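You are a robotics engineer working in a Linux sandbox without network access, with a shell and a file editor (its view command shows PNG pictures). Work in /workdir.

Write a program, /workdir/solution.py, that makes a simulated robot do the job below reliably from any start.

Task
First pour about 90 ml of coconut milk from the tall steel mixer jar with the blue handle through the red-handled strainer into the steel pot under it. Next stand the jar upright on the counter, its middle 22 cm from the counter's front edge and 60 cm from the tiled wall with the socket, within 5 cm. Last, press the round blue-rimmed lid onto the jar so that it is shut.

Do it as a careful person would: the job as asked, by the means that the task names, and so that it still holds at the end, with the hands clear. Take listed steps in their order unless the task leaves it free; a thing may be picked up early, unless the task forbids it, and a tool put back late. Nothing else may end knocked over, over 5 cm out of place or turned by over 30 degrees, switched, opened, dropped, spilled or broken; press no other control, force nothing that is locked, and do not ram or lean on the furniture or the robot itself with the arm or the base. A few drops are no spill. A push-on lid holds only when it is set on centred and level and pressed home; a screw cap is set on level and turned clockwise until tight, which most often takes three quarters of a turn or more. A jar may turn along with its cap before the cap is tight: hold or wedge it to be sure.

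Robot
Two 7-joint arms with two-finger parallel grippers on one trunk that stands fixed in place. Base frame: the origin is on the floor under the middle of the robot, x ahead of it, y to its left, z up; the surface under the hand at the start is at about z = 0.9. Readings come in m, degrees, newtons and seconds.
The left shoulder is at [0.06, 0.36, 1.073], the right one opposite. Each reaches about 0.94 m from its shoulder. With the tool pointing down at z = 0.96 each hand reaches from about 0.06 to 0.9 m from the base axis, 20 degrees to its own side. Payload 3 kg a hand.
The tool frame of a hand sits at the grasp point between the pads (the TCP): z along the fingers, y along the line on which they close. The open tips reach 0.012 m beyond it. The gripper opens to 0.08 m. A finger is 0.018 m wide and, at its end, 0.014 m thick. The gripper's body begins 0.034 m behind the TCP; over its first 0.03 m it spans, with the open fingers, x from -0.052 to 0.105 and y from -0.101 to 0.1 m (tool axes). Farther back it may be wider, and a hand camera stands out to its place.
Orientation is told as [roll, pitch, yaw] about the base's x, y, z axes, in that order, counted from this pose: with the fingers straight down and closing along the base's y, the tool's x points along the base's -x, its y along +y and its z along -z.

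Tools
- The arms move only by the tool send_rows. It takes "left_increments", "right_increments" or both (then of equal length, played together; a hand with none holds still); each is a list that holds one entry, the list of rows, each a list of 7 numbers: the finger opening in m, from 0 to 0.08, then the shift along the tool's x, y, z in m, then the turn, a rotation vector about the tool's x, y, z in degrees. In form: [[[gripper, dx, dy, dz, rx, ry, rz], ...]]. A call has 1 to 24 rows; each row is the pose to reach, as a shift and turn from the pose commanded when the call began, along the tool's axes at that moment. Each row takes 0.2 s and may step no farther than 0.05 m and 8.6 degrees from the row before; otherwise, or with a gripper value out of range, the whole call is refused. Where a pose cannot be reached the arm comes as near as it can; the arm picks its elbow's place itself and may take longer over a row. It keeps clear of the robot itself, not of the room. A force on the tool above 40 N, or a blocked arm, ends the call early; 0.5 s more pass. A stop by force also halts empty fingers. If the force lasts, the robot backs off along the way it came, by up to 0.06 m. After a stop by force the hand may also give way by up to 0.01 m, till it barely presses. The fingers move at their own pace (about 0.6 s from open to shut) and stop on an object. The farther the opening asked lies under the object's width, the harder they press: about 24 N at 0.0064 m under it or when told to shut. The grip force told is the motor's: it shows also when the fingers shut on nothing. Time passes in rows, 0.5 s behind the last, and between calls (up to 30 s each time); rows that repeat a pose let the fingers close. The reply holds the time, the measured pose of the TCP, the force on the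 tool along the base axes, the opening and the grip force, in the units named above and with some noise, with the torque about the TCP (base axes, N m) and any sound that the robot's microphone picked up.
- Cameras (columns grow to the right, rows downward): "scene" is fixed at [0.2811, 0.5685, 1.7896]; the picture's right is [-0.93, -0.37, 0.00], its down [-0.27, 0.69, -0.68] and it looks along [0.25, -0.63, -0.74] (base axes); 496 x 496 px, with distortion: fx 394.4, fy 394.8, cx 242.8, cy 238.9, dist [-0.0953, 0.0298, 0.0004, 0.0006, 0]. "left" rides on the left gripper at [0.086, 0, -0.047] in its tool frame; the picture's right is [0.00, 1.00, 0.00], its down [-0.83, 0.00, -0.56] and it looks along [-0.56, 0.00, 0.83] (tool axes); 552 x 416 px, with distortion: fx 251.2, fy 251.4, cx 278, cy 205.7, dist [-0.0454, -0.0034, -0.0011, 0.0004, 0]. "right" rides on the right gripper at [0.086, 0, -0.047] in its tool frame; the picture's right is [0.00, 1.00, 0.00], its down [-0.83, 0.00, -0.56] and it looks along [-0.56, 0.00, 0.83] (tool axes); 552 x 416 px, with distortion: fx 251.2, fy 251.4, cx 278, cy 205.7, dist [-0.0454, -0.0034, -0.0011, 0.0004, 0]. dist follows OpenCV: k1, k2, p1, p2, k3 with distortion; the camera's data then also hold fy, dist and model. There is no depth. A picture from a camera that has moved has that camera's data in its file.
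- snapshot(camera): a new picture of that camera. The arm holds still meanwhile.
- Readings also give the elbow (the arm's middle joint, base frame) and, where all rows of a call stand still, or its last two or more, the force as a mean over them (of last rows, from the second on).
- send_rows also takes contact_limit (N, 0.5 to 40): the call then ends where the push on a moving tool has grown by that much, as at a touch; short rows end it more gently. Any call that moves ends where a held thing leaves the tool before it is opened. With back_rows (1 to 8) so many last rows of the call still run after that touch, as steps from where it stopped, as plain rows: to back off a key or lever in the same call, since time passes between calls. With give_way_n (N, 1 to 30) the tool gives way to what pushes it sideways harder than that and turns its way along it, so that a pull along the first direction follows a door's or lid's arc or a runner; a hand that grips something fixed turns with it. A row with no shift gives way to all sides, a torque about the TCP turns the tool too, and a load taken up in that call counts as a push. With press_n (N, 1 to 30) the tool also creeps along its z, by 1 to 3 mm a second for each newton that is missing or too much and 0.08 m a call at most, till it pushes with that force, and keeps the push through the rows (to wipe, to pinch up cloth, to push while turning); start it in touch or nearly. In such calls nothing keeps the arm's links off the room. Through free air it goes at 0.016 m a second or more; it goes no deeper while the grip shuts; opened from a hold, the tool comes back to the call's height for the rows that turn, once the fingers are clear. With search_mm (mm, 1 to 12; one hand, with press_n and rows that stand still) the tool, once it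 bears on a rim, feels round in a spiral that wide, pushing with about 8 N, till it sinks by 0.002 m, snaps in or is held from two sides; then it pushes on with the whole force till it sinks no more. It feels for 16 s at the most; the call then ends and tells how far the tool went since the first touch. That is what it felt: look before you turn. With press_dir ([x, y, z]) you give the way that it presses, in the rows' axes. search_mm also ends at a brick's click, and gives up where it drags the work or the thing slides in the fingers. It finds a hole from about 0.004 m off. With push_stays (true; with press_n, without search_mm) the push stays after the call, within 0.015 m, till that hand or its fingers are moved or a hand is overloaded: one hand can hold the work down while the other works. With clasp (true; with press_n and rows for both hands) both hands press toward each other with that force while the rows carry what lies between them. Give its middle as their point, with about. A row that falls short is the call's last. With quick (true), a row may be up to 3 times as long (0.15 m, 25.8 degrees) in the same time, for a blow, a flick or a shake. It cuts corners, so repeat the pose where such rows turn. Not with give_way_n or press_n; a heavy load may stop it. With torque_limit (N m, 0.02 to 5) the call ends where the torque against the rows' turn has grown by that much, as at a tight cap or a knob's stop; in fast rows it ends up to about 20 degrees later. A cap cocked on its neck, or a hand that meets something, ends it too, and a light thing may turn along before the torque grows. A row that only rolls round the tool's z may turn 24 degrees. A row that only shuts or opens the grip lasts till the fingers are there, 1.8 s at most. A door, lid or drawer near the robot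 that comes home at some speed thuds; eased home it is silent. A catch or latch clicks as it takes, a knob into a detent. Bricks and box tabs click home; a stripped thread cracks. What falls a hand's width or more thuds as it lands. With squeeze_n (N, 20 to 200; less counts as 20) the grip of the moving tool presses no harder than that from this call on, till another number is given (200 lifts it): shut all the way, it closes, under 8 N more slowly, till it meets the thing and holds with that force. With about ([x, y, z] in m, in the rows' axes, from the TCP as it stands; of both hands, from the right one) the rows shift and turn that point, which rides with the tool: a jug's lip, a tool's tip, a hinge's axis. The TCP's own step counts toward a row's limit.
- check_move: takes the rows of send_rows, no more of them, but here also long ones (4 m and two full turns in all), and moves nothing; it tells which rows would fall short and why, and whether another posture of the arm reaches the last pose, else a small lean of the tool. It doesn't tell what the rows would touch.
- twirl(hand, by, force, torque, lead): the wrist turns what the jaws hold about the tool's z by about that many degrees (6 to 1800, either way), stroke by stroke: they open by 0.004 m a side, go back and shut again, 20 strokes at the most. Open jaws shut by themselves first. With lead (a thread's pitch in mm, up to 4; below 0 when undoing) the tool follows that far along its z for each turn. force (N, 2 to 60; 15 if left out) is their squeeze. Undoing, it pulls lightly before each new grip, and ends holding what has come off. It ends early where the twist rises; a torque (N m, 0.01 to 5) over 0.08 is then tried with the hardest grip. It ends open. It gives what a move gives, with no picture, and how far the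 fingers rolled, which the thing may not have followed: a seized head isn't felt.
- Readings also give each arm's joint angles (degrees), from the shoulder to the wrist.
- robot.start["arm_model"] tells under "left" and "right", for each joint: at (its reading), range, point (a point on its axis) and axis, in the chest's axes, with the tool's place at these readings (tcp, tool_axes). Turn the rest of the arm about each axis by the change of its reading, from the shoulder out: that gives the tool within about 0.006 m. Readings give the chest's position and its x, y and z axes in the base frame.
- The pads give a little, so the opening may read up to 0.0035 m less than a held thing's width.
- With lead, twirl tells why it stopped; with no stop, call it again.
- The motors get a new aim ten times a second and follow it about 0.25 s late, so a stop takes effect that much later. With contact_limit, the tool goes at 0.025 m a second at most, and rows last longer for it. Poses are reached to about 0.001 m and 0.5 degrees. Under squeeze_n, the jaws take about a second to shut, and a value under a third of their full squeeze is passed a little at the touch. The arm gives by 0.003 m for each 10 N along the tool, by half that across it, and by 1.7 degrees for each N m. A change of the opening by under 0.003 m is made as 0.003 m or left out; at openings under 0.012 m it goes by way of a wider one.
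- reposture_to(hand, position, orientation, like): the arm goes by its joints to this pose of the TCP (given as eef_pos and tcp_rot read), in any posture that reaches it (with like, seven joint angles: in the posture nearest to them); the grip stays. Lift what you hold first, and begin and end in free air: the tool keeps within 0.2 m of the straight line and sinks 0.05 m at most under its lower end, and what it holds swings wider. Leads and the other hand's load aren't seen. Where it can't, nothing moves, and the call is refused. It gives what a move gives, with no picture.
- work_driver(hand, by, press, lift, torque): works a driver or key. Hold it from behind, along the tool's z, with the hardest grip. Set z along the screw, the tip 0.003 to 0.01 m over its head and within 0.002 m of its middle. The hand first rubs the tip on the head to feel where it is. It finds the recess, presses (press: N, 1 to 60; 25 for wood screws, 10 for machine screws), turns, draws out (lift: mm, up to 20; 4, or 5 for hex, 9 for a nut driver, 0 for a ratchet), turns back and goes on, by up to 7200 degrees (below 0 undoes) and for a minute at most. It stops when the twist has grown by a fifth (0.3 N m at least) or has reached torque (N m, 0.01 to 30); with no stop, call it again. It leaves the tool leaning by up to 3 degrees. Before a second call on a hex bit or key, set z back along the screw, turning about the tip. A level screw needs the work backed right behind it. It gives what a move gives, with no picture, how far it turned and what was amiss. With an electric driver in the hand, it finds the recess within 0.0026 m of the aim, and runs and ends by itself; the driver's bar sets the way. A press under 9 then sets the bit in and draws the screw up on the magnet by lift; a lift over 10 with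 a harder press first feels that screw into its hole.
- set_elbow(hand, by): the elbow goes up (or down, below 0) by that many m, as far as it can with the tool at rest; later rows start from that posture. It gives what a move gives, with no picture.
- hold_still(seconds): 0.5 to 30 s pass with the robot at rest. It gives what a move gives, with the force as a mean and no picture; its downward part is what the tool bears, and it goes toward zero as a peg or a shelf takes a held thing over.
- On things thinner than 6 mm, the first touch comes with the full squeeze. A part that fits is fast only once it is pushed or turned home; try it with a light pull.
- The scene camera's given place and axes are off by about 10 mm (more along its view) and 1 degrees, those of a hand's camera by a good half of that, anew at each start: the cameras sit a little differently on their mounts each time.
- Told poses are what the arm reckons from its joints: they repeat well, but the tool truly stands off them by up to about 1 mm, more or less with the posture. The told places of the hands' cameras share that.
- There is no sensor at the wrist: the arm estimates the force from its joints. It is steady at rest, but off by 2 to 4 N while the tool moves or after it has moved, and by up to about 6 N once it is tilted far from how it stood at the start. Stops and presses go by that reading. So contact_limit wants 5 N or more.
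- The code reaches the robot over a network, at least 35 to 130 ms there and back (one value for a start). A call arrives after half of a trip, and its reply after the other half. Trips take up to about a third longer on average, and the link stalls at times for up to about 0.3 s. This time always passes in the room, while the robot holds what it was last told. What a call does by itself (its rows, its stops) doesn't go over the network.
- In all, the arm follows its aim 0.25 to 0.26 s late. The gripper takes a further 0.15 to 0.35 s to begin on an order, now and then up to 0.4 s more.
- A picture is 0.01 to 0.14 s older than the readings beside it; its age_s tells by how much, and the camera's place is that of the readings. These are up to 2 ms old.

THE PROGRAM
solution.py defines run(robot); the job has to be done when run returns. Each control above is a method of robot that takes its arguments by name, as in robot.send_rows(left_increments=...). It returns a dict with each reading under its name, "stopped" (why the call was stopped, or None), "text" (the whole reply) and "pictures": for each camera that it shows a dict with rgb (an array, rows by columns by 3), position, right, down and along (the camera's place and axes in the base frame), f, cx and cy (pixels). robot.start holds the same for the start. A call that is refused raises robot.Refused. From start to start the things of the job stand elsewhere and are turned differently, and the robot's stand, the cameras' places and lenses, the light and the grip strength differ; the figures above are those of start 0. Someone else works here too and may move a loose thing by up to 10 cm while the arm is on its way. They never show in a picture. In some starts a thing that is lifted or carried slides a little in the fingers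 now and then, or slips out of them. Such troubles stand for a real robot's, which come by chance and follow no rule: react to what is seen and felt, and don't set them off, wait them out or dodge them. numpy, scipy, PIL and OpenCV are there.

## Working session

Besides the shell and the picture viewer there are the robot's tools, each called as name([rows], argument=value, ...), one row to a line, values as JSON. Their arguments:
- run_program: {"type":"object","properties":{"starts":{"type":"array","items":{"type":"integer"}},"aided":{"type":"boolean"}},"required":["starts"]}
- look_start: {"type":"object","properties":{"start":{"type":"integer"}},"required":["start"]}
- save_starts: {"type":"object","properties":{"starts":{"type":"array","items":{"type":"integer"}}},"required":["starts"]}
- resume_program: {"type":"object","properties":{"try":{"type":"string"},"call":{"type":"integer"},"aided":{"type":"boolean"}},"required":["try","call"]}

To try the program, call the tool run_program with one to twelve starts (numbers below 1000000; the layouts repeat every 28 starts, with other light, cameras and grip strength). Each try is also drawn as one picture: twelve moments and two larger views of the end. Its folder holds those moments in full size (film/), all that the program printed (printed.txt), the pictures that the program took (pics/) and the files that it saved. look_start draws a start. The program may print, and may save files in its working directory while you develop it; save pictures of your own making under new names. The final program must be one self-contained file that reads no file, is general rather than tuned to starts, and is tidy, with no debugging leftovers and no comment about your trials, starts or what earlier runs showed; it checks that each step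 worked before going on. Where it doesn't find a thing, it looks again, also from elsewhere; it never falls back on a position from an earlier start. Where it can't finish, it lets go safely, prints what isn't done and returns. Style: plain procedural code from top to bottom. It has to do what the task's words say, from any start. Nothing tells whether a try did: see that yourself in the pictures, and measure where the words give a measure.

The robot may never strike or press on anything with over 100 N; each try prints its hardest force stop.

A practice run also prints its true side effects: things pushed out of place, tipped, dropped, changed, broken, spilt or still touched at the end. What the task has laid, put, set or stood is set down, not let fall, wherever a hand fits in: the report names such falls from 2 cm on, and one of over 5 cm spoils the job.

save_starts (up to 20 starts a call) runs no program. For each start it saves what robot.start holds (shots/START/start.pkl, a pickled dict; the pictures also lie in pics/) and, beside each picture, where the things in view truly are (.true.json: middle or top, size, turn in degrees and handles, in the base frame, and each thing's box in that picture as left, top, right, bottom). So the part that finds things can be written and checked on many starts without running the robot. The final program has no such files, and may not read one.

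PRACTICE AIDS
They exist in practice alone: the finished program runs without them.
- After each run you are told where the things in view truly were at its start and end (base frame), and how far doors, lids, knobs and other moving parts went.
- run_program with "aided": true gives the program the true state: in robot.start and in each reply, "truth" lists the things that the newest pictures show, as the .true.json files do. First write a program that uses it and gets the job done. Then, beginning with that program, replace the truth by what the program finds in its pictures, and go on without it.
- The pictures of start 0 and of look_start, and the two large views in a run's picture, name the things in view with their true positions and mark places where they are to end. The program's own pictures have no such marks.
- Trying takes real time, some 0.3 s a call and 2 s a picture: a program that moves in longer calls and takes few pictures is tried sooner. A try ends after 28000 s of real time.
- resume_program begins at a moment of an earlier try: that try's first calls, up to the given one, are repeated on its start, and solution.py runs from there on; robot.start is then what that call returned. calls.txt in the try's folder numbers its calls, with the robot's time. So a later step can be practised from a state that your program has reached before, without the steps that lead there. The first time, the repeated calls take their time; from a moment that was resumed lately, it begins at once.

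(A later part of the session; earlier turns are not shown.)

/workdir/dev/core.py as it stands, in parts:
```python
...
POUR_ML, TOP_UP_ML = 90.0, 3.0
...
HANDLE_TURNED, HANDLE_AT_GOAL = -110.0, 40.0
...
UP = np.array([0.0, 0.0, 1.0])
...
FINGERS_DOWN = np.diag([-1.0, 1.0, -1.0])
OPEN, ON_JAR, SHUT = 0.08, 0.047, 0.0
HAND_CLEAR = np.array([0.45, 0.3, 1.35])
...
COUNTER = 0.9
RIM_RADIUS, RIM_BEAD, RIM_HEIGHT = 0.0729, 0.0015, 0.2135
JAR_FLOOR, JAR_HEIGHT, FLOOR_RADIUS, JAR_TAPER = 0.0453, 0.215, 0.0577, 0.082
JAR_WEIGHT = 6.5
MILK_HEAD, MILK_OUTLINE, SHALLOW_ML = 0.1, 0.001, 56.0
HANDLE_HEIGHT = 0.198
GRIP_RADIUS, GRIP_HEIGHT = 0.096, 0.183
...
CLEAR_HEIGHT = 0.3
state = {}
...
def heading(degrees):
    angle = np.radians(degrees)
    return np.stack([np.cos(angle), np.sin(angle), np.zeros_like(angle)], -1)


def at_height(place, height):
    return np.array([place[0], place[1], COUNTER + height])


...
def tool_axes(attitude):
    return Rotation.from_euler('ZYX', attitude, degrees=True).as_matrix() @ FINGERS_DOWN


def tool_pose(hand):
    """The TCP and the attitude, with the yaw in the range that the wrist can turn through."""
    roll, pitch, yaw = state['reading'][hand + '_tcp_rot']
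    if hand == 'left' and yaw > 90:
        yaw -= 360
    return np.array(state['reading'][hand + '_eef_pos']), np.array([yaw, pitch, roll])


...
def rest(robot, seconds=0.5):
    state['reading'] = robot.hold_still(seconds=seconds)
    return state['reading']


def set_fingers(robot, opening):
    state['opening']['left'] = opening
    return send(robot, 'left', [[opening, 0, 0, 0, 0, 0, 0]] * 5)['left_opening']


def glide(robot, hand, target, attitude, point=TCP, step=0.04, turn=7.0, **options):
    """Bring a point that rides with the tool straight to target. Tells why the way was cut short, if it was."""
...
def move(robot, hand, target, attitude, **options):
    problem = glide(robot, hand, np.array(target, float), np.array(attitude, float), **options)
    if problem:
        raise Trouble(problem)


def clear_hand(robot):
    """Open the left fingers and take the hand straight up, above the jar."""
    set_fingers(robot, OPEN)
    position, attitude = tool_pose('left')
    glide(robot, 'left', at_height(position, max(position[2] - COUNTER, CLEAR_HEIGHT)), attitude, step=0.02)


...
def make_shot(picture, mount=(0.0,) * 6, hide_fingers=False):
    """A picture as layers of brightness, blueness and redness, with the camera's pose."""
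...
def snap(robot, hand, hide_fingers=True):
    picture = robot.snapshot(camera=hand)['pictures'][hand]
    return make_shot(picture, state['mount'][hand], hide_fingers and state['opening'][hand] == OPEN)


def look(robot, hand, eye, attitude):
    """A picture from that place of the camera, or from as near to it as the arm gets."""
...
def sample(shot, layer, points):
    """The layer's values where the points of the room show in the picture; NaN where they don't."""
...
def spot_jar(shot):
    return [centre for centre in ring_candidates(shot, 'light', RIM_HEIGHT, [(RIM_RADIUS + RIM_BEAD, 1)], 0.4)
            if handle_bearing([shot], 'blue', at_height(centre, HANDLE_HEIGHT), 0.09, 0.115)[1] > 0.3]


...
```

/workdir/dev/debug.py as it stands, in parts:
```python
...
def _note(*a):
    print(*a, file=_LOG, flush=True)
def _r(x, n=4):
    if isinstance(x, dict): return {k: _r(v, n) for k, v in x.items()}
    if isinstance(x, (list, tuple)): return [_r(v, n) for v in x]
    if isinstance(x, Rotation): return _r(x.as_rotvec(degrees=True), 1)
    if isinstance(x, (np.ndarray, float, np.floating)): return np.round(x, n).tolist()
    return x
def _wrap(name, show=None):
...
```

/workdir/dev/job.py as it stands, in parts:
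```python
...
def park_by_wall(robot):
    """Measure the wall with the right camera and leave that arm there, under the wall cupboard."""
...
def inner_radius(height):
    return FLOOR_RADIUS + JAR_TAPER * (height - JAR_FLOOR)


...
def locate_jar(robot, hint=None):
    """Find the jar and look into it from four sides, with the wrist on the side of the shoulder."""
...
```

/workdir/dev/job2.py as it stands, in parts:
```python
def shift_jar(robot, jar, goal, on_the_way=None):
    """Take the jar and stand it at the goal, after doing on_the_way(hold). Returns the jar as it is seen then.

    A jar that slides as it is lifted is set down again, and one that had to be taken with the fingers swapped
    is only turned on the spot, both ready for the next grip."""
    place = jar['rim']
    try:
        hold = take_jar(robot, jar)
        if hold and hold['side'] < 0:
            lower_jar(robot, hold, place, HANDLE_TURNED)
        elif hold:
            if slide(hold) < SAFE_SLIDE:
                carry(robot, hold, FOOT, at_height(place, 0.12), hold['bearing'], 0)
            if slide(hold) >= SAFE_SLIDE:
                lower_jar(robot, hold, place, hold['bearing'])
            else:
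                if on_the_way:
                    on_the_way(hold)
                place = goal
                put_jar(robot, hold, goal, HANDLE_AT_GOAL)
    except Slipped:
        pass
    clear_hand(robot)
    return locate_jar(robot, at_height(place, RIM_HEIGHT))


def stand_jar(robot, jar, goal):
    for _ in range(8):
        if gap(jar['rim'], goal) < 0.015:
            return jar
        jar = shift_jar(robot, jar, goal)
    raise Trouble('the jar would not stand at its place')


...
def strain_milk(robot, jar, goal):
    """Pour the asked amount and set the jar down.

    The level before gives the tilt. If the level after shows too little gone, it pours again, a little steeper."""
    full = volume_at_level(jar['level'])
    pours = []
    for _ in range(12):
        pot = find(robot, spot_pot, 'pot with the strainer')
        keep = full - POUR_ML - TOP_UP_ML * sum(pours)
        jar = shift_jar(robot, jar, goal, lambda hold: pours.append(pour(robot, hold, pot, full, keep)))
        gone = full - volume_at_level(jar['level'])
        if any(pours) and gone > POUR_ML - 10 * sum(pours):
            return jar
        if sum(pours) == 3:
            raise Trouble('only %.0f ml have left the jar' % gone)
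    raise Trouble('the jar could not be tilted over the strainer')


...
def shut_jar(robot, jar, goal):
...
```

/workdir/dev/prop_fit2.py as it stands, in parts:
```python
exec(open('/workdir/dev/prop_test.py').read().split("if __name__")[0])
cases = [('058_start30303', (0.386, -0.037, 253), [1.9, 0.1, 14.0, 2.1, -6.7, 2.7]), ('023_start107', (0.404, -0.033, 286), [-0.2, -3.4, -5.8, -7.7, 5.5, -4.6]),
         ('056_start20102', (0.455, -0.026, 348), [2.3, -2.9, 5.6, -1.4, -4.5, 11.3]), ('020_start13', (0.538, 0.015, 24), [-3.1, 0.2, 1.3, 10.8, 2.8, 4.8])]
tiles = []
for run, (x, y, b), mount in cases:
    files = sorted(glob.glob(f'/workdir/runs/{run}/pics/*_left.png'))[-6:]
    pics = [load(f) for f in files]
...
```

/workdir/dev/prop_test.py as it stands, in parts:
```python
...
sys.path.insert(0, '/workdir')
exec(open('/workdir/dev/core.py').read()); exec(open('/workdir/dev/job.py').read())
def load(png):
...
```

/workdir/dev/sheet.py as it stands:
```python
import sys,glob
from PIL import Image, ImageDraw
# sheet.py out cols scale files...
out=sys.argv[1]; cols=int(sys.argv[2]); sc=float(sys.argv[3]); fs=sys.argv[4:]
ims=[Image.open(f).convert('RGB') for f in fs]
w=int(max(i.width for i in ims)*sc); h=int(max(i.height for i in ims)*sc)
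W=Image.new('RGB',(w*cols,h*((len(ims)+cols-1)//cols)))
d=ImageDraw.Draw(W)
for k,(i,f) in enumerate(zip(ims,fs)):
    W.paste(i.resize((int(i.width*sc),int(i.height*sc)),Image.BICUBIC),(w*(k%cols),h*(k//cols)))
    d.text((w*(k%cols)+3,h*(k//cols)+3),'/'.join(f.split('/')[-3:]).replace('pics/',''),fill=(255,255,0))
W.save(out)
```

View /workdir/pics/prop_fit2.png

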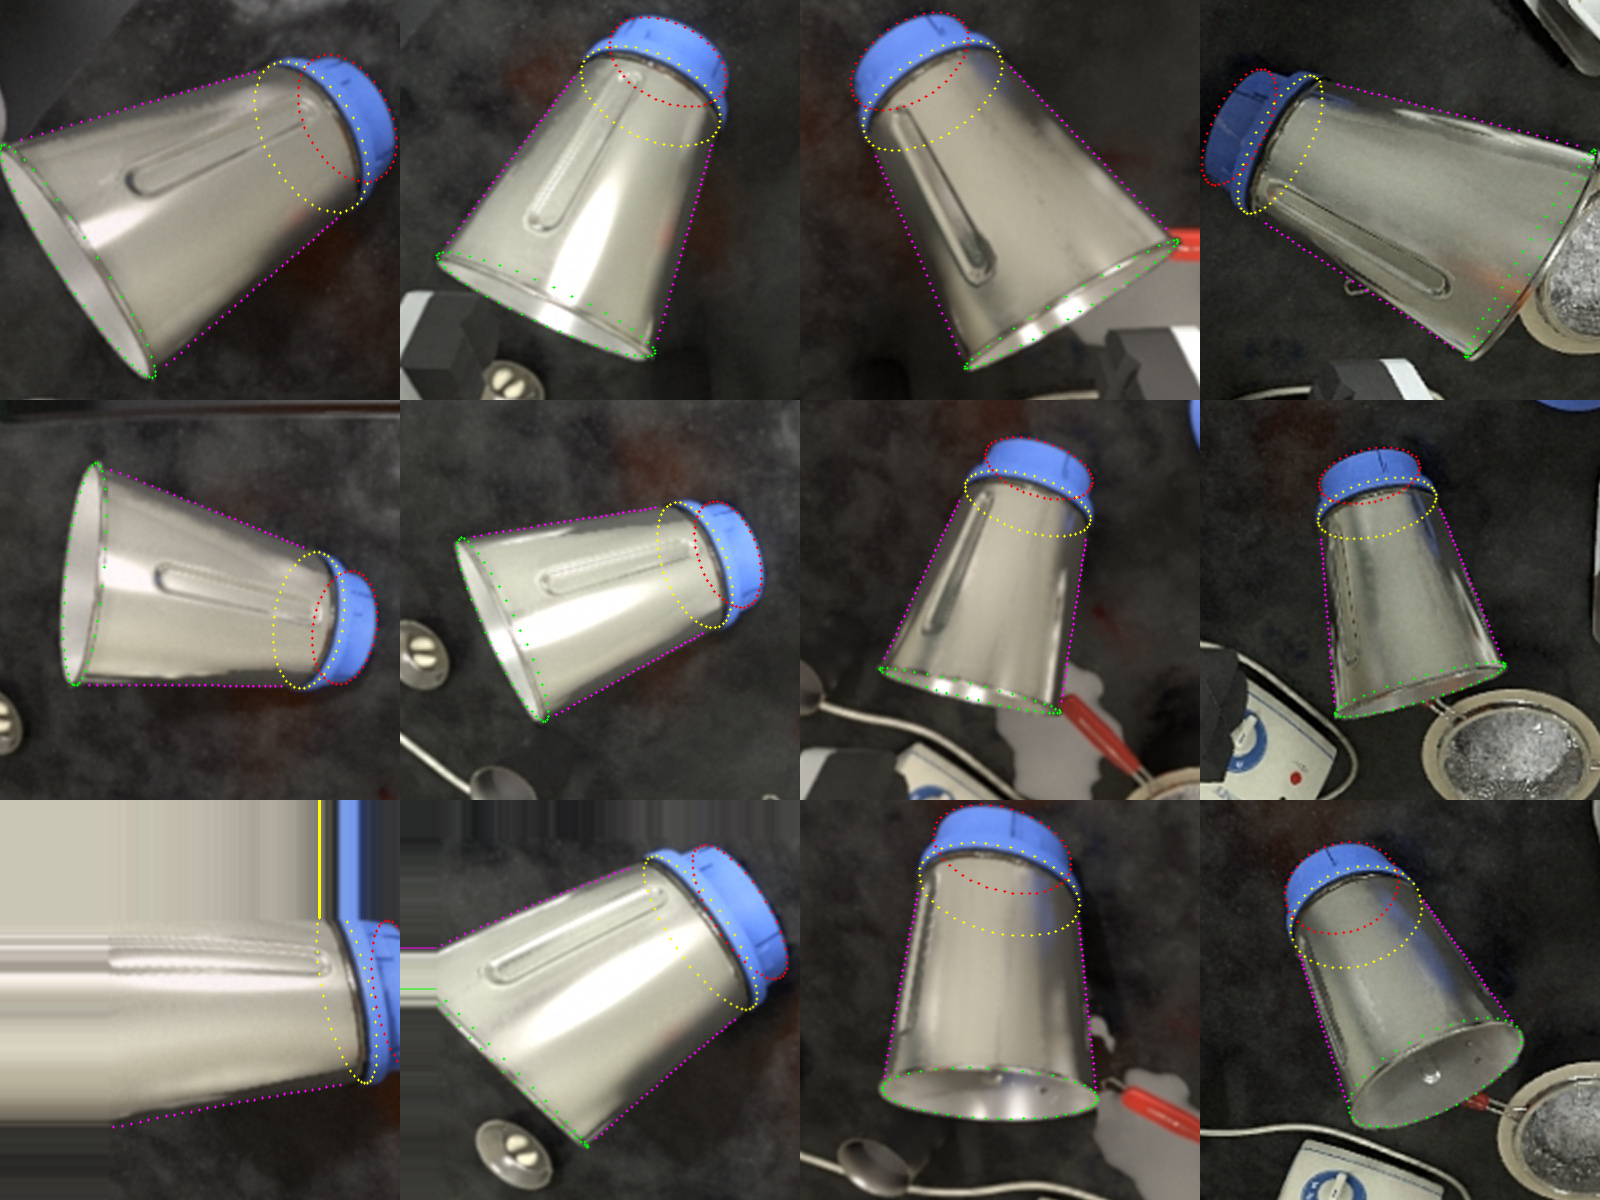

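```bash
cd /workdir; cp dev/core.py dev/old/core_058.py; cp dev/job.py dev/old/job_058.py; cp dev/job2.py dev/old/job2_058.py
python - <<'EOF'
import re
p='dev/core.py'; s=open(p).read()
s=s.replace("""JAR_WEIGHT = 6.5
""","""JAR_WEIGHT = 6.5
FOOT_RADIUS, COLLAR_RADIUS, PROPPED_TILT = 0.051, 0.061, 45.5
""")
s=s.replace("OPEN, ON_JAR, SHUT = 0.08, 0.047, 0.0","OPEN, ON_JAR, ROUND_RIM, SHUT = 0.08, 0.047, 0.03, 0.0")
open(p,'w').write(s)
p='dev/job.py'; s=open(p).read()
s+='''

def tipped(points, bearing, tilt=PROPPED_TILT):
    """Points of the jar (x towards the handle) as they lie from the edge of its foot that it has tipped over."""
    return Rotation.from_euler('ZY', (bearing, tilt), degrees=True).apply(np.subtract(points, (FOOT_RADIUS, 0, 0)))


def spot_propped_jar(shot):
    """The foot's edge and the handle's bearing of a jar that lies propped on its handle. None if there is none.

    From above it shows as a bright cone on a blue foot."""
    heights, back = np.linspace(0.06, 0.2, 12)[:, None], heading(np.linspace(120.0, 240.0, 12))
    flanks = [np.concatenate([heights * UP + (inner_radius(heights) + by) * heading(side) for side in (90, -90)])
              for by in (-0.001, 0.007)]
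    foot = [np.r_[FOOT_RADIUS * back + by * UP, COLLAR_RADIUS * back + (JAR_FLOOR - by) * UP] for by in (0.004, -0.004)]
    collar = (-COLLAR_RADIUS, 0, 0.03)
    grid = np.mgrid[0.1:1.0:0.003, -0.5:0.6:0.003, 0:1].reshape(3, -1).T + (COUNTER + tipped(collar, 0)[2]) * UP
    blue = grid[sample(shot, 'blue', grid) > 0.25]
    best, found = 1.2, None
    for bearing in np.arange(0.0, 360.0, 2.0):
        edges, score = blue - tipped(collar, bearing), 0
        for layer, outline in (('light', flanks), ('blue', foot)):
            inside, outside = (sample(shot, layer, edges[:, None] + tipped(points, bearing)) for points in outline)
            score = score + np.clip(np.nan_to_num(inside - outside) / 0.4, -1, 1).mean(1)
        if score.max(initial=0) > best:
            best, found = score.max(), (edges[score.argmax()], bearing)
    return found


def right_jar(robot):
    """If the jar has tipped onto its handle, close the fingers loosely round the top of its rim and swing it up."""
    position, (yaw, _, _) = tool_pose('left')
    shot = look(robot, 'left', at_height(position, 0.45), (yaw, 22, 0))
    found = not spot_jar(shot) and spot_propped_jar(shot)
    if not found:
        return
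    edge, bearing = found
    attitude = (yaw + (bearing - yaw) % 180 - 90, 0, 0)
    arc = [edge + tipped((-RIM_RADIUS, 0, RIM_HEIGHT - 0.014), bearing, tilt)
           for tilt in np.linspace(PROPPED_TILT, 0, 6)]
    move(robot, 'left', at_height(arc[0], CLEAR_HEIGHT), attitude)
    move(robot, 'left', arc[0], attitude, step=0.01, contact_limit=10)
    set_fingers(robot, ROUND_RIM)
    for point in arc[1:]:
        move(robot, 'left', point, attitude, step=0.005, contact_limit=15)
'''
open(p,'w').write(s)
p='dev/job2.py'; s=open(p).read()
s=s.replace("""    except Slipped:
        pass
    clear_hand(robot)
    return locate_jar""","""    except Slipped:
        clear_hand(robot)
        right_jar(robot)
    clear_hand(robot)
    return locate_jar""")
open(p,'w').write(s)
EOF
cat > dev/prop_test3.py <<'EOF'
import sys, json, glob, time
import numpy as np, cv2
from PIL import Image
src = open('/workdir/dev/core.py').read() + open('/workdir/dev/job.py').read()
src = src.replace("best, found = 1.2, None", "best, found = 0.0, None").replace("    return found\n", "    return found, best\n")
exec(src)
def load(png):
    d = json.load(open(png[:-4] + '.json')); d = d.get('camera', d)
    d['rgb'] = np.array(Image.open(png).convert('RGB'))
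    return d
cases = [('058_start30303', (0.368, -0.103), [1.9, 0.1, 14.0, 2.1, -6.7, 2.7]), ('023_start107', (0.422, -0.094), [-0.2, -3.4, -5.8, -7.7, 5.5, -4.6]),
         ('056_start20102', (0.525, -0.039), [2.3, -2.9, 5.6, -1.4, -4.5, 11.3]), ('020_start13', (0.596, 0.042), [-3.1, 0.2, 1.3, 10.8, 2.8, 4.8])]
for run, top, mount in cases:
    files = sorted(glob.glob(f'/workdir/runs/{run}/pics/*_left.png'))
    for f in files[-6:] + files[1:3]:
        shot = make_shot(load(f), np.array(mount) / 1000, True)
        t = time.time(); (edge, b), sc = spot_propped_jar(shot)
        got = edge + tipped((-RIM_RADIUS, 0, RIM_HEIGHT), b)
        print(run, f[-12:], 'score %.2f' % sc, b, np.round(1000 * (got[:2] - top)), 'cam', np.round(shot['place'], 2), 'upright', len(spot_jar(shot)), '%.1fs' % (time.time() - t))
EOF
python dev/prop_test3.py
```

```text
058_start30303 119_left.png score 1.61 252.0 [ 0. -1.] cam [0.39 0.04 1.35] upright 0 2.3s
058_start30303 122_left.png score 1.56 254.0 [ 1. -2.] cam [0.33 0.1  1.42] upright 0 2.1s
058_start30303 126_left.png score 1.18 248.0 [-2.  2.] cam [0.45 0.2  1.42] upright 0 1.5s
058_start30303 129_left.png score 1.38 252.0 [ 3. -4.] cam [ 0.35 -0.05  1.42] upright 0 2.2s
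058_start30303 133_left.png score 1.17 252.0 [ 0. -1.] cam [0.4  0.35 1.42] upright 0 2.7s
058_start30303 136_left.png score 1.49 248.0 [-2. -1.] cam [0.45 0.05 1.44] upright 0 2.2s
058_start30303 013_left.png score 0.81 178.0 [-75. 288.] cam [0.33 0.1  1.42] upright 1 1.9s
058_start30303 016_left.png score 0.68 216.0 [-58. 236.] cam [0.39 0.04 1.35] upright 1 1.7s
023_start107 066_left.png score 1.66 288.0 [ 1. -4.] cam [0.36 0.05 1.35] upright 0 1.8s
023_start107 069_left.png score 1.53 284.0 [ 2. -6.] cam [0.33 0.1  1.42] upright 0 2.0s
023_start107 073_left.png score 1.60 284.0 [-1. -3.] cam [0.45 0.2  1.42] upright 0 1.2s
023_start107 076_left.png score 1.30 288.0 [ 4. -7.] cam [ 0.35 -0.05  1.42] upright 0 1.5s
023_start107 080_left.png score 1.08 286.0 [-3.  4.] cam [0.4  0.35 1.42] upright 0 1.9s
023_start107 084_left.png score 1.53 282.0 [-3. -7.] cam [0.45 0.05 1.44] upright 0 1.7s
023_start107 013_left.png score 0.78 332.0 [-10. 292.] cam [0.33 0.1  1.42] upright 1 1.8s
023_start107 016_left.png score 0.66 26.0 [ -2. 347.] cam [0.36 0.05 1.35] upright 1 1.2s
056_start20102 065_left.png score 1.52 348.0 [-2. -0.] cam [0.37 0.   1.35] upright 0 1.2s
056_start20102 069_left.png score 1.64 346.0 [-3. -5.] cam [0.33 0.1  1.42] upright 0 1.8s
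056_start20102 072_left.png score 1.37 338.0 [-5. -9.] cam [0.45 0.2  1.42] upright 0 1.1s
056_start20102 076_left.png score 1.50 350.0 [-1.  1.] cam [ 0.35 -0.05  1.42] upright 0 1.8s
056_start20102 080_left.png score 1.16 344.0 [-7. -9.] cam [0.4  0.35 1.42] upright 0 1.9s
056_start20102 083_left.png score 1.38 344.0 [-1. -3.] cam [0.45 0.05 1.44] upright 0 1.6s
056_start20102 013_left.png score 0.82 174.0 [-235.  230.] cam [0.33 0.1  1.42] upright 1 1.4s
056_start20102 016_left.png score 0.64 174.0 [-88.  23.] cam [0.37 0.   1.35] upright 1 1.1s
020_start13 270_left.png score 1.36 28.0 [2. 2.] cam [ 0.34 -0.02  1.35] upright 0 1.1s
020_start13 274_left.png score 1.72 24.0 [ 3. -0.] cam [0.33 0.1  1.42] upright 0 1.9s
020_start13 277_left.png score 1.41 22.0 [ 5. -1.] cam [0.45 0.2  1.42] upright 0 1.0s
020_start13 280_left.png score 1.14 26.0 [1. 7.] cam [ 0.35 -0.05  1.42] upright 0 1.8s
020_start13 283_left.png score 0.92 18.0 [5. 6.] cam [0.4  0.35 1.42] upright 0 2.4s
020_start13 286_left.png score 1.56 28.0 [2. 2.] cam [0.45 0.05 1.44] upright 0 1.9s
020_start13 013_left.png score 0.82 176.0 [-306.  145.] cam [0.33 0.1  1.42] upright 1 1.3s
020_start13 016_left.png score 0.68 210.0 [-290.   99.] cam [0.4  0.03 1.35] upright 1 1.1s
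```

```bash
cd /workdir; sed -i 's/best, found = 1.2, None/best, found = 1.1, None/' dev/job.py
cat > dev/resume_prop.py <<'EOF'

_wrap('spot_propped_jar'); _wrap('right_jar')
_move = move
def move(robot, hand, target, attitude, **options):
    _move(robot, hand, target, attitude, **options)
    if options.get('contact_limit'):
        r = state['reading']; _note('  arc', r['left_eef_pos'], r['left_contact_force'], r['left_opening'], r.get('heard'))
        robot.snapshot(camera='scene'); robot.snapshot(camera='left')
def run(robot):
    state.update(reading=robot.start, opening={'left': ON_JAR, 'right': OPEN}, mount={'left': np.array(MOUNT) / 1000, 'right': np.zeros(6)})
    rest(robot)
    clear_hand(robot)
    right_jar(robot)
    clear_hand(robot)
    robot.snapshot(camera='scene')
    locate_jar(robot, at_height(tool_pose('left')[0], RIM_HEIGHT))
EOF
(cat dev/core.py dev/job.py dev/job2.py dev/debug.py; echo "MOUNT = [1.9, 0.1, 14.0, 2.1, -6.7, 2.7]"; cat dev/resume_prop.py) > solution.py
```

```text
(no output)
```

resume_program(try="058_start30303", call=92)

```text
start 30303: the program ran to its end; ended at 190 s after 45 calls; force stops 0; side effects: none; picture: runs/059_start30303/film.png
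truly, at the start (base frame, m): mixer jar middle [0.388, 0.01, 1.008], turned -160.0 degrees; steel pot middle [0.813, 0.161, 0.95], turned -90.0 degrees; black granite counter top [0.7, 0.1, 0.9], turned -90.0 degrees; square bowl middle [0.641, 0.317, 0.932], turned -79.0 degrees; chilli paste bowl middle [0.535, 0.297, 0.918], turned -90.0 degrees; square plate middle [0.596, 0.356, 0.908], turned -85.0 degrees; strainer middle [0.747, 0.106, 0.976], turned -139.0 degrees; steel tumbler middle [0.644, -0.287, 0.953], turned -90.0 degrees; coconut pulp middle [0.811, 0.16, 0.967]
truly, at the end (base frame, m): mixer jar middle [0.4, -0.014, 1.008], turned -111.0 degrees; steel pot middle [0.813, 0.161, 0.95], turned -90.0 degrees; black granite counter top [0.7, 0.1, 0.9], turned -90.0 degrees; socket switch middle [0.482, -0.68, 1.109], turned to 8.0 degrees (shut -8.0, open 8.0); mixer jar lid middle [0.36, 0.2, 0.925], turned -90.0 degrees; mixer plug middle [0.56, -0.673, 1.11], turned 180.0 degrees; peeled garlic clove middle [0.51, -0.428, 0.908]; garlic bowl middle [0.52, -0.43, 0.912], turned -90.0 degrees; peeled garlic clove middle [0.53, -0.431, 0.908]; chilli paste bowl middle [0.535, 0.297, 0.918], turned -90.0 degrees; top right counter unit drawer middle [0.453, -0.445, 0.779], slid to 0.0 (shut 0.0, open 0.475); square bowl middle [0.641, 0.317, 0.932], turned -79.0 degrees; strainer middle [0.747, 0.106, 0.976], turned -139.0 degrees; square plate middle [0.596, 0.356, 0.908], turned -85.0 degrees; steel tumbler middle [0.644, -0.287, 0.953], turned -90.0 degrees; coconut pulp middle [0.811, 0.16, 0.967]
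truly, parts that move: socket switch turns from -8 (shut) to 8 (open) degrees: 8 at the start, 8 to 8 on the way, 8 at the end; top right counter unit drawer slides from 0 (shut) to 475 (open) mm: 0 at the start, 0 to 0 on the way, 0 at the end
```

```bash
cd /workdir; cat runs/059_start30303/log.txt | cut -c1-220; ls runs/059_start30303/pics/*.png | tr '\n' ' '; python dev/sheet.py pics/s.png 6 0.55 $(ls runs/059_start30303/pics/*_scene.png | tail -7 | head -6) $(ls runs/059_start30303/pics/*_left.png | tail -11 | head -6)
```

```text
140 spot_propped_jar [[0.3925, -0.0437, 0.9], 250.0]
  arc [0.3732, -0.0956, 1.1279] [-0.4, 1.2, -0.4] 0.08 None
  arc [0.3857, -0.0615, 1.1345] [0.0, -1.3, -0.5] 0.0298 None
  arc [0.399, -0.0257, 1.1341] [-0.7, -1.3, 0.0] 0.0296 None
  arc [0.4113, 0.0088, 1.1286] [0.2, 0.2, -0.1] 0.0296 None
  arc [0.4236, 0.0415, 1.1165] [1.0, 0.7, 0.1] 0.0298 None
  arc [0.4355, 0.0724, 1.0993] [-0.6, -0.1, 0.5] 0.0296 None
162 right_jar None
173 find ('jar', [0.406, 0.01, 1.1135])
190 measure_jar ({'rim': [0.4085, 0.00845, 1.1135], 'bearing': 249.85808, 'level': 0.05813}, [2.4, -0.2, 13.9, 0.8, -8.2, 0.7])
runs/059_start30303/pics/120_left.png runs/059_start30303/pics/124_scene.png runs/059_start30303/pics/125_left.png runs/059_start30303/pics/128_scene.png runs/059_start30303/pics/129_left.png runs/059_start30303/pics/131_scene.png runs/059_start30303/pics/132_left.png runs/059_start30303/pics/134_scene.png runs/059_start30303/pics/135_left.png runs/059_start30303/pics/137_scene.png runs/059_start30303/pics/138_left.png runs/059_start30303/pics/140_scene.png runs/059_start30303/pics/141_left.png runs/059_start30303/pics/144_scene.png runs/059_start30303/pics/147_left.png runs/059_start30303/pics/152_left.png runs/059_start30303/pics/155_left.png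 runs/059_start30303/pics/159_left.png runs/059_start30303/pics/162_left.png 
```

View /workdir/pics/s.png

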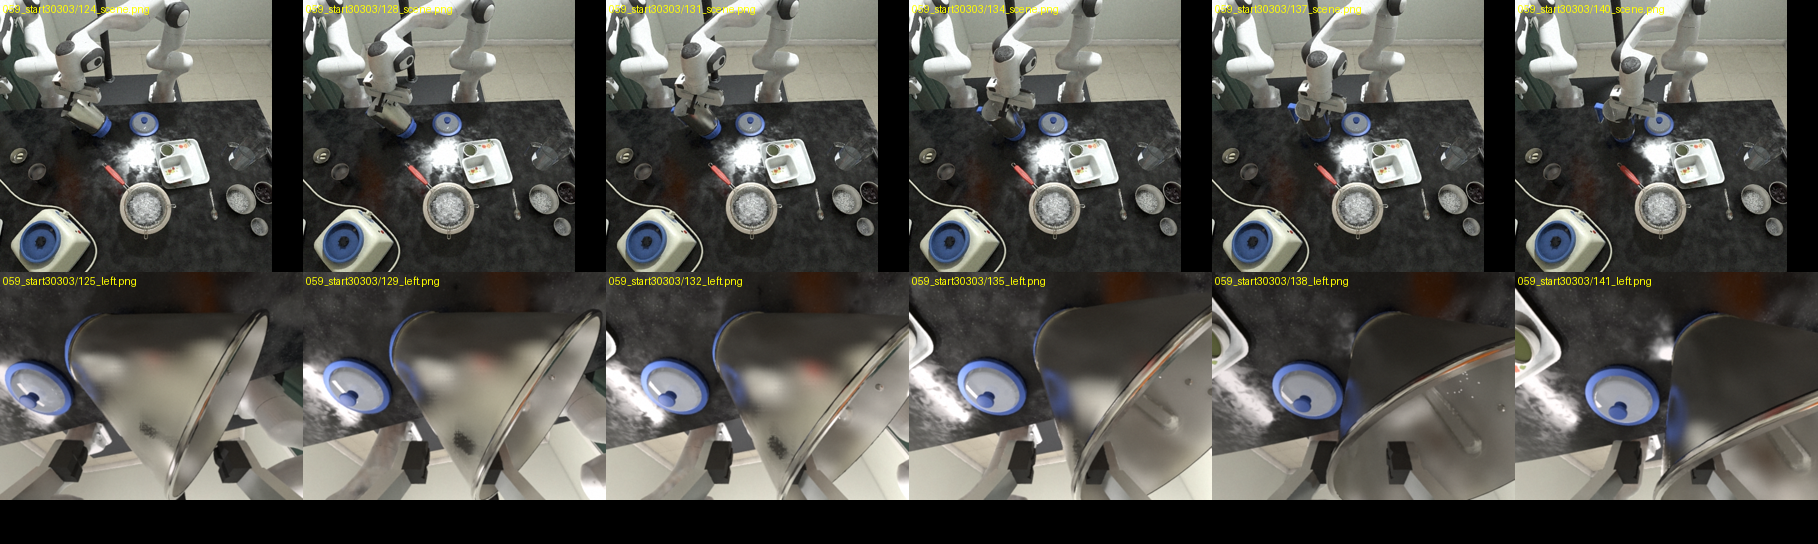

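```bash
cd /workdir; grep -n "left the tool\|RAISED" runs/020_start13/log.txt | cut -c1-200; sed -n 238,272p runs/020_start13/calls.txt | tr '\n' ';'
python - <<'EOF'
p='/workdir/dev/job2.py'; s=open(p).read()
s=s.replace("""        if any(pours) and gone > POUR_ML - 10 * sum(pours):
""","""        if not pours and gone > 10:
            print('About %.0f ml of the milk were spilt.' % gone)
            full -= gone
        if any(pours) and gone > POUR_ML - 10 * sum(pours):
""")
open(p,'w').write(s)
EOF
cat > dev/resume_prop2.py <<'EOF'

_wrap('spot_propped_jar'); _wrap('right_jar')
_run = run
def run(robot):
    state.update(reading=robot.start, opening={'left': ON_JAR, 'right': OPEN}, mount={'left': np.array(MOUNT) / 1000, 'right': np.zeros(6)})
    rest(robot)
    place = tool_pose('left')[0]
    clear_hand(robot)
    right_jar(robot)
    clear_hand(robot)
    jar = locate_jar(robot, at_height(place, RIM_HEIGHT))
    if not GOAL: return
    state['scenes'] = [make_shot(robot.snapshot(camera='scene')['pictures']['scene'])]
    rest(robot)
    position, attitude = tool_pose('left')
    shot, back = snap(robot, 'left'), tool_axes(attitude).T
    state['camera on tool'] = {'place': back @ (shot['place'] - position), 'axes': back @ shot['axes']}
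    goal = np.array(GOAL) - 0.01 * heading(HANDLE_AT_GOAL)
    jar = strain_milk(robot, jar, goal)
    jar = stand_jar(robot, jar, goal)
    shut_jar(robot, jar, goal)
    glide(robot, 'left', HAND_CLEAR, np.zeros(3))
EOF
(cat dev/core.py dev/job.py dev/job2.py dev/debug.py; echo "MOUNT = [-0.2, -3.4, -5.8, -7.7, 5.5, -4.6]; GOAL=[0.4308, -0.0389, 0.9]"; cat dev/resume_prop2.py) > solution.py
```

```text
76:311 send ('stopped in row 8 (left hand): the held thing left the tool; the commanded pose is now the measured one', 'thud', [0.5471, 0.0387, 1.2523], 0.0469, [])
77:311 pour RAISED Slipped('the jar has left the fingers')
78:336 find RAISED Trouble('the jar is nowhere to be seen')
238 320.4 s hold_still;239 320.5 s snapshot;240 322.2 s send_rows;241 323.3 s hold_still;242 323.3 s snapshot;243 325.9 s send_rows;244 327.0 s hold_still;245 327.0 s snapshot;246 330.0 s send_rows;247 331.1 s hold_still;248 331.2 s snapshot;249 334.7 s send_rows;250 335.8 s hold_still;251 335.8 s snapshot;252 337.6 s send_rows;253 338.3 s send_rows;
```

resume_program(try="023_start107", call=50)

```text
start 107: the program ran to its end; ended at 310 s after 169 calls; force stops 0; side effects: none; picture: runs/060_start107/film.png
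truly, at the start (base frame, m): mixer jar middle [0.39, 0.007, 1.008], turned -74.0 degrees; steel pot middle [0.813, 0.211, 0.95], turned -90.0 degrees; black granite counter top [0.7, 0.15, 0.9], turned -90.0 degrees; mixer jar lid middle [0.36, 0.25, 0.925], turned -90.0 degrees; chilli paste bowl middle [0.535, 0.347, 0.918], turned -90.0 degrees; square bowl middle [0.641, 0.367, 0.932], turned -78.0 degrees; steel tumbler middle [0.644, -0.237, 0.953], turned -90.0 degrees; square plate middle [0.596, 0.406, 0.908], turned -85.0 degrees; strainer middle [0.747, 0.156, 0.976], turned -139.0 degrees; peeled garlic clove middle [0.51, -0.378, 0.908]; garlic bowl middle [0.52, -0.38, 0.912], turned -90.0 degrees
truly, at the end (base frame, m): mixer jar middle [0.437, -0.029, 1.008], turned 42.0 degrees; steel pot middle [0.813, 0.211, 0.95], turned -90.0 degrees; black granite counter top [0.7, 0.15, 0.9], turned -90.0 degrees; socket switch middle [0.482, -0.63, 1.109], turned to 8.0 degrees (shut -8.0, open 8.0); peeled garlic clove middle [0.51, -0.378, 0.908]; mixer plug middle [0.56, -0.623, 1.11], turned -180.0 degrees; garlic bowl middle [0.52, -0.38, 0.912], turned -90.0 degrees; peeled garlic clove middle [0.53, -0.381, 0.908]; top right counter unit drawer middle [0.453, -0.395, 0.779], slid to 0.0 (shut 0.0, open 0.475); mixer jar lid middle [0.418, -0.046, 1.132], turned -95.0 degrees; steel tumbler middle [0.644, -0.237, 0.953], turned -90.0 degrees; chilli paste bowl middle [0.535, 0.347, 0.918], turned -90.0 degrees
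truly, parts that move: socket switch turns from -8 (shut) to 8 (open) degrees: 8 at the start, 8 to 8 on the way, 8 at the end; mixer speed dial turns from 0 (shut) to 105 (open) degrees: -0 at the start, -0 to -0 on the way, -0 at the end; mixer reset button slides from 0 (shut) to 3 (open) mm: -0 at the start, -0 to -0 on the way, -0 at the end; mixer coupler turns from 0 (shut) to 360 (open) degrees: -0 at the start, -0 to -0 on the way, -0 at the end; top right counter unit drawer slides from 0 (shut) to 475 (open) mm: 0 at the start, 0 to 0 on the way, 0 at the end
```

```bash
cd /workdir; grep -h "spot_propped\|measure_jar\|tilt_to" runs/060_start107/log.txt | cut -c1-160
grep -H -m1 measure_jar runs/058_*/log.txt runs/043_*/log.txt 2>/dev/null | sed -E "s/.*start([0-9]+).*'rim': \[([^]]*)\], 'bearing': ([0-9.]+).*/\1 \2 \3/"
cat > dev/tip_test.py <<'EOF'

_wrap('spot_propped_jar'); _wrap('right_jar')
def run(robot):
    state.update(reading=robot.start, opening={'left': OPEN, 'right': OPEN}, mount={'left': np.zeros(6), 'right': np.zeros(6)})
    park_by_wall(robot)
    jar = locate_jar(robot)
    bearing = (jar['bearing'] + 155) % 360 - 155
    side = 1 if bearing < 150 else -1
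    bearing -= 360 * (side < 0)
    attitude = (bearing - 90 * side, 0, 0)
    edge = at_height(jar['rim'], 0) + FOOT_RADIUS * heading(bearing)
    arc = [edge + tipped((-RIM_RADIUS, 0, RIM_HEIGHT - 0.014), bearing, tilt) for tilt in np.linspace(0, PROPPED_TILT, 4)]
    clear_hand(robot)
    move(robot, 'left', at_height(arc[0], CLEAR_HEIGHT), attitude)
    move(robot, 'left', arc[0], attitude, step=0.02)
    set_fingers(robot, ROUND_RIM)
    for point in arc[1:]:
        move(robot, 'left', point, attitude, step=0.008)
    clear_hand(robot)
    move(robot, 'left', at_height(jar['rim'], 0.3) + GRIP_RADIUS * heading(bearing), attitude)
    _note('TIPPED', _r(edge), bearing)
    robot.snapshot(camera='scene')
    right_jar(robot)
    clear_hand(robot)
    robot.snapshot(camera='scene')
EOF
cat dev/core.py dev/job.py dev/job2.py dev/debug.py dev/tip_test.py > solution.py
```

```text
70 spot_propped_jar [[0.4067, -0.0359, 0.9], 286.0]
114 measure_jar ({'rim': [0.39184, 0.01634, 1.1135], 'bearing': 284.46243, 'level': 0.0591}, [-0.0, -3.4, -5.8, -9.1, 4.5, -7.1])
204 tilt_to (True, 'goal 81.06 got 81.59', {'side': 1, 'bearing': -75.538, 'upright': -0.325, 'lean': 0.89, 'stripe': [0.018, 0.007]}, [28.0, 29.0, -27.2, 94.6,
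250 measure_jar ({'rim': [0.41884, -0.04462, 1.1135], 'bearing': 40.30534, 'level': 0.05042}, [0.3, -2.1, -5.6, -1.2, 3.6, -4.8])
30100 0.40792, 0.00169, 1.1135 276.90367
30129 0.44361, -0.02402, 1.1135 162.16062
30158 0.43697, 0.01816, 1.1135 251.29263
30187 0.50038, -0.01099, 1.1135 165.46379
30216 0.44569, -0.00855, 1.1135 202.14213
30245 0.41779, 0.02089, 1.1135 189.63345
30274 0.41041, 0.03396, 1.1135 270.04133
30303 0.41112, 0.01814, 1.1135 200.90659
30332 0.38963, 0.06677, 1.1135 343.47137
30361 0.42872, 0.00517, 1.1135 189.20188
30390 0.44583, 0.03824, 1.1135 267.97368
30419 0.39321, 0.00022, 1.1135 307.34775
```

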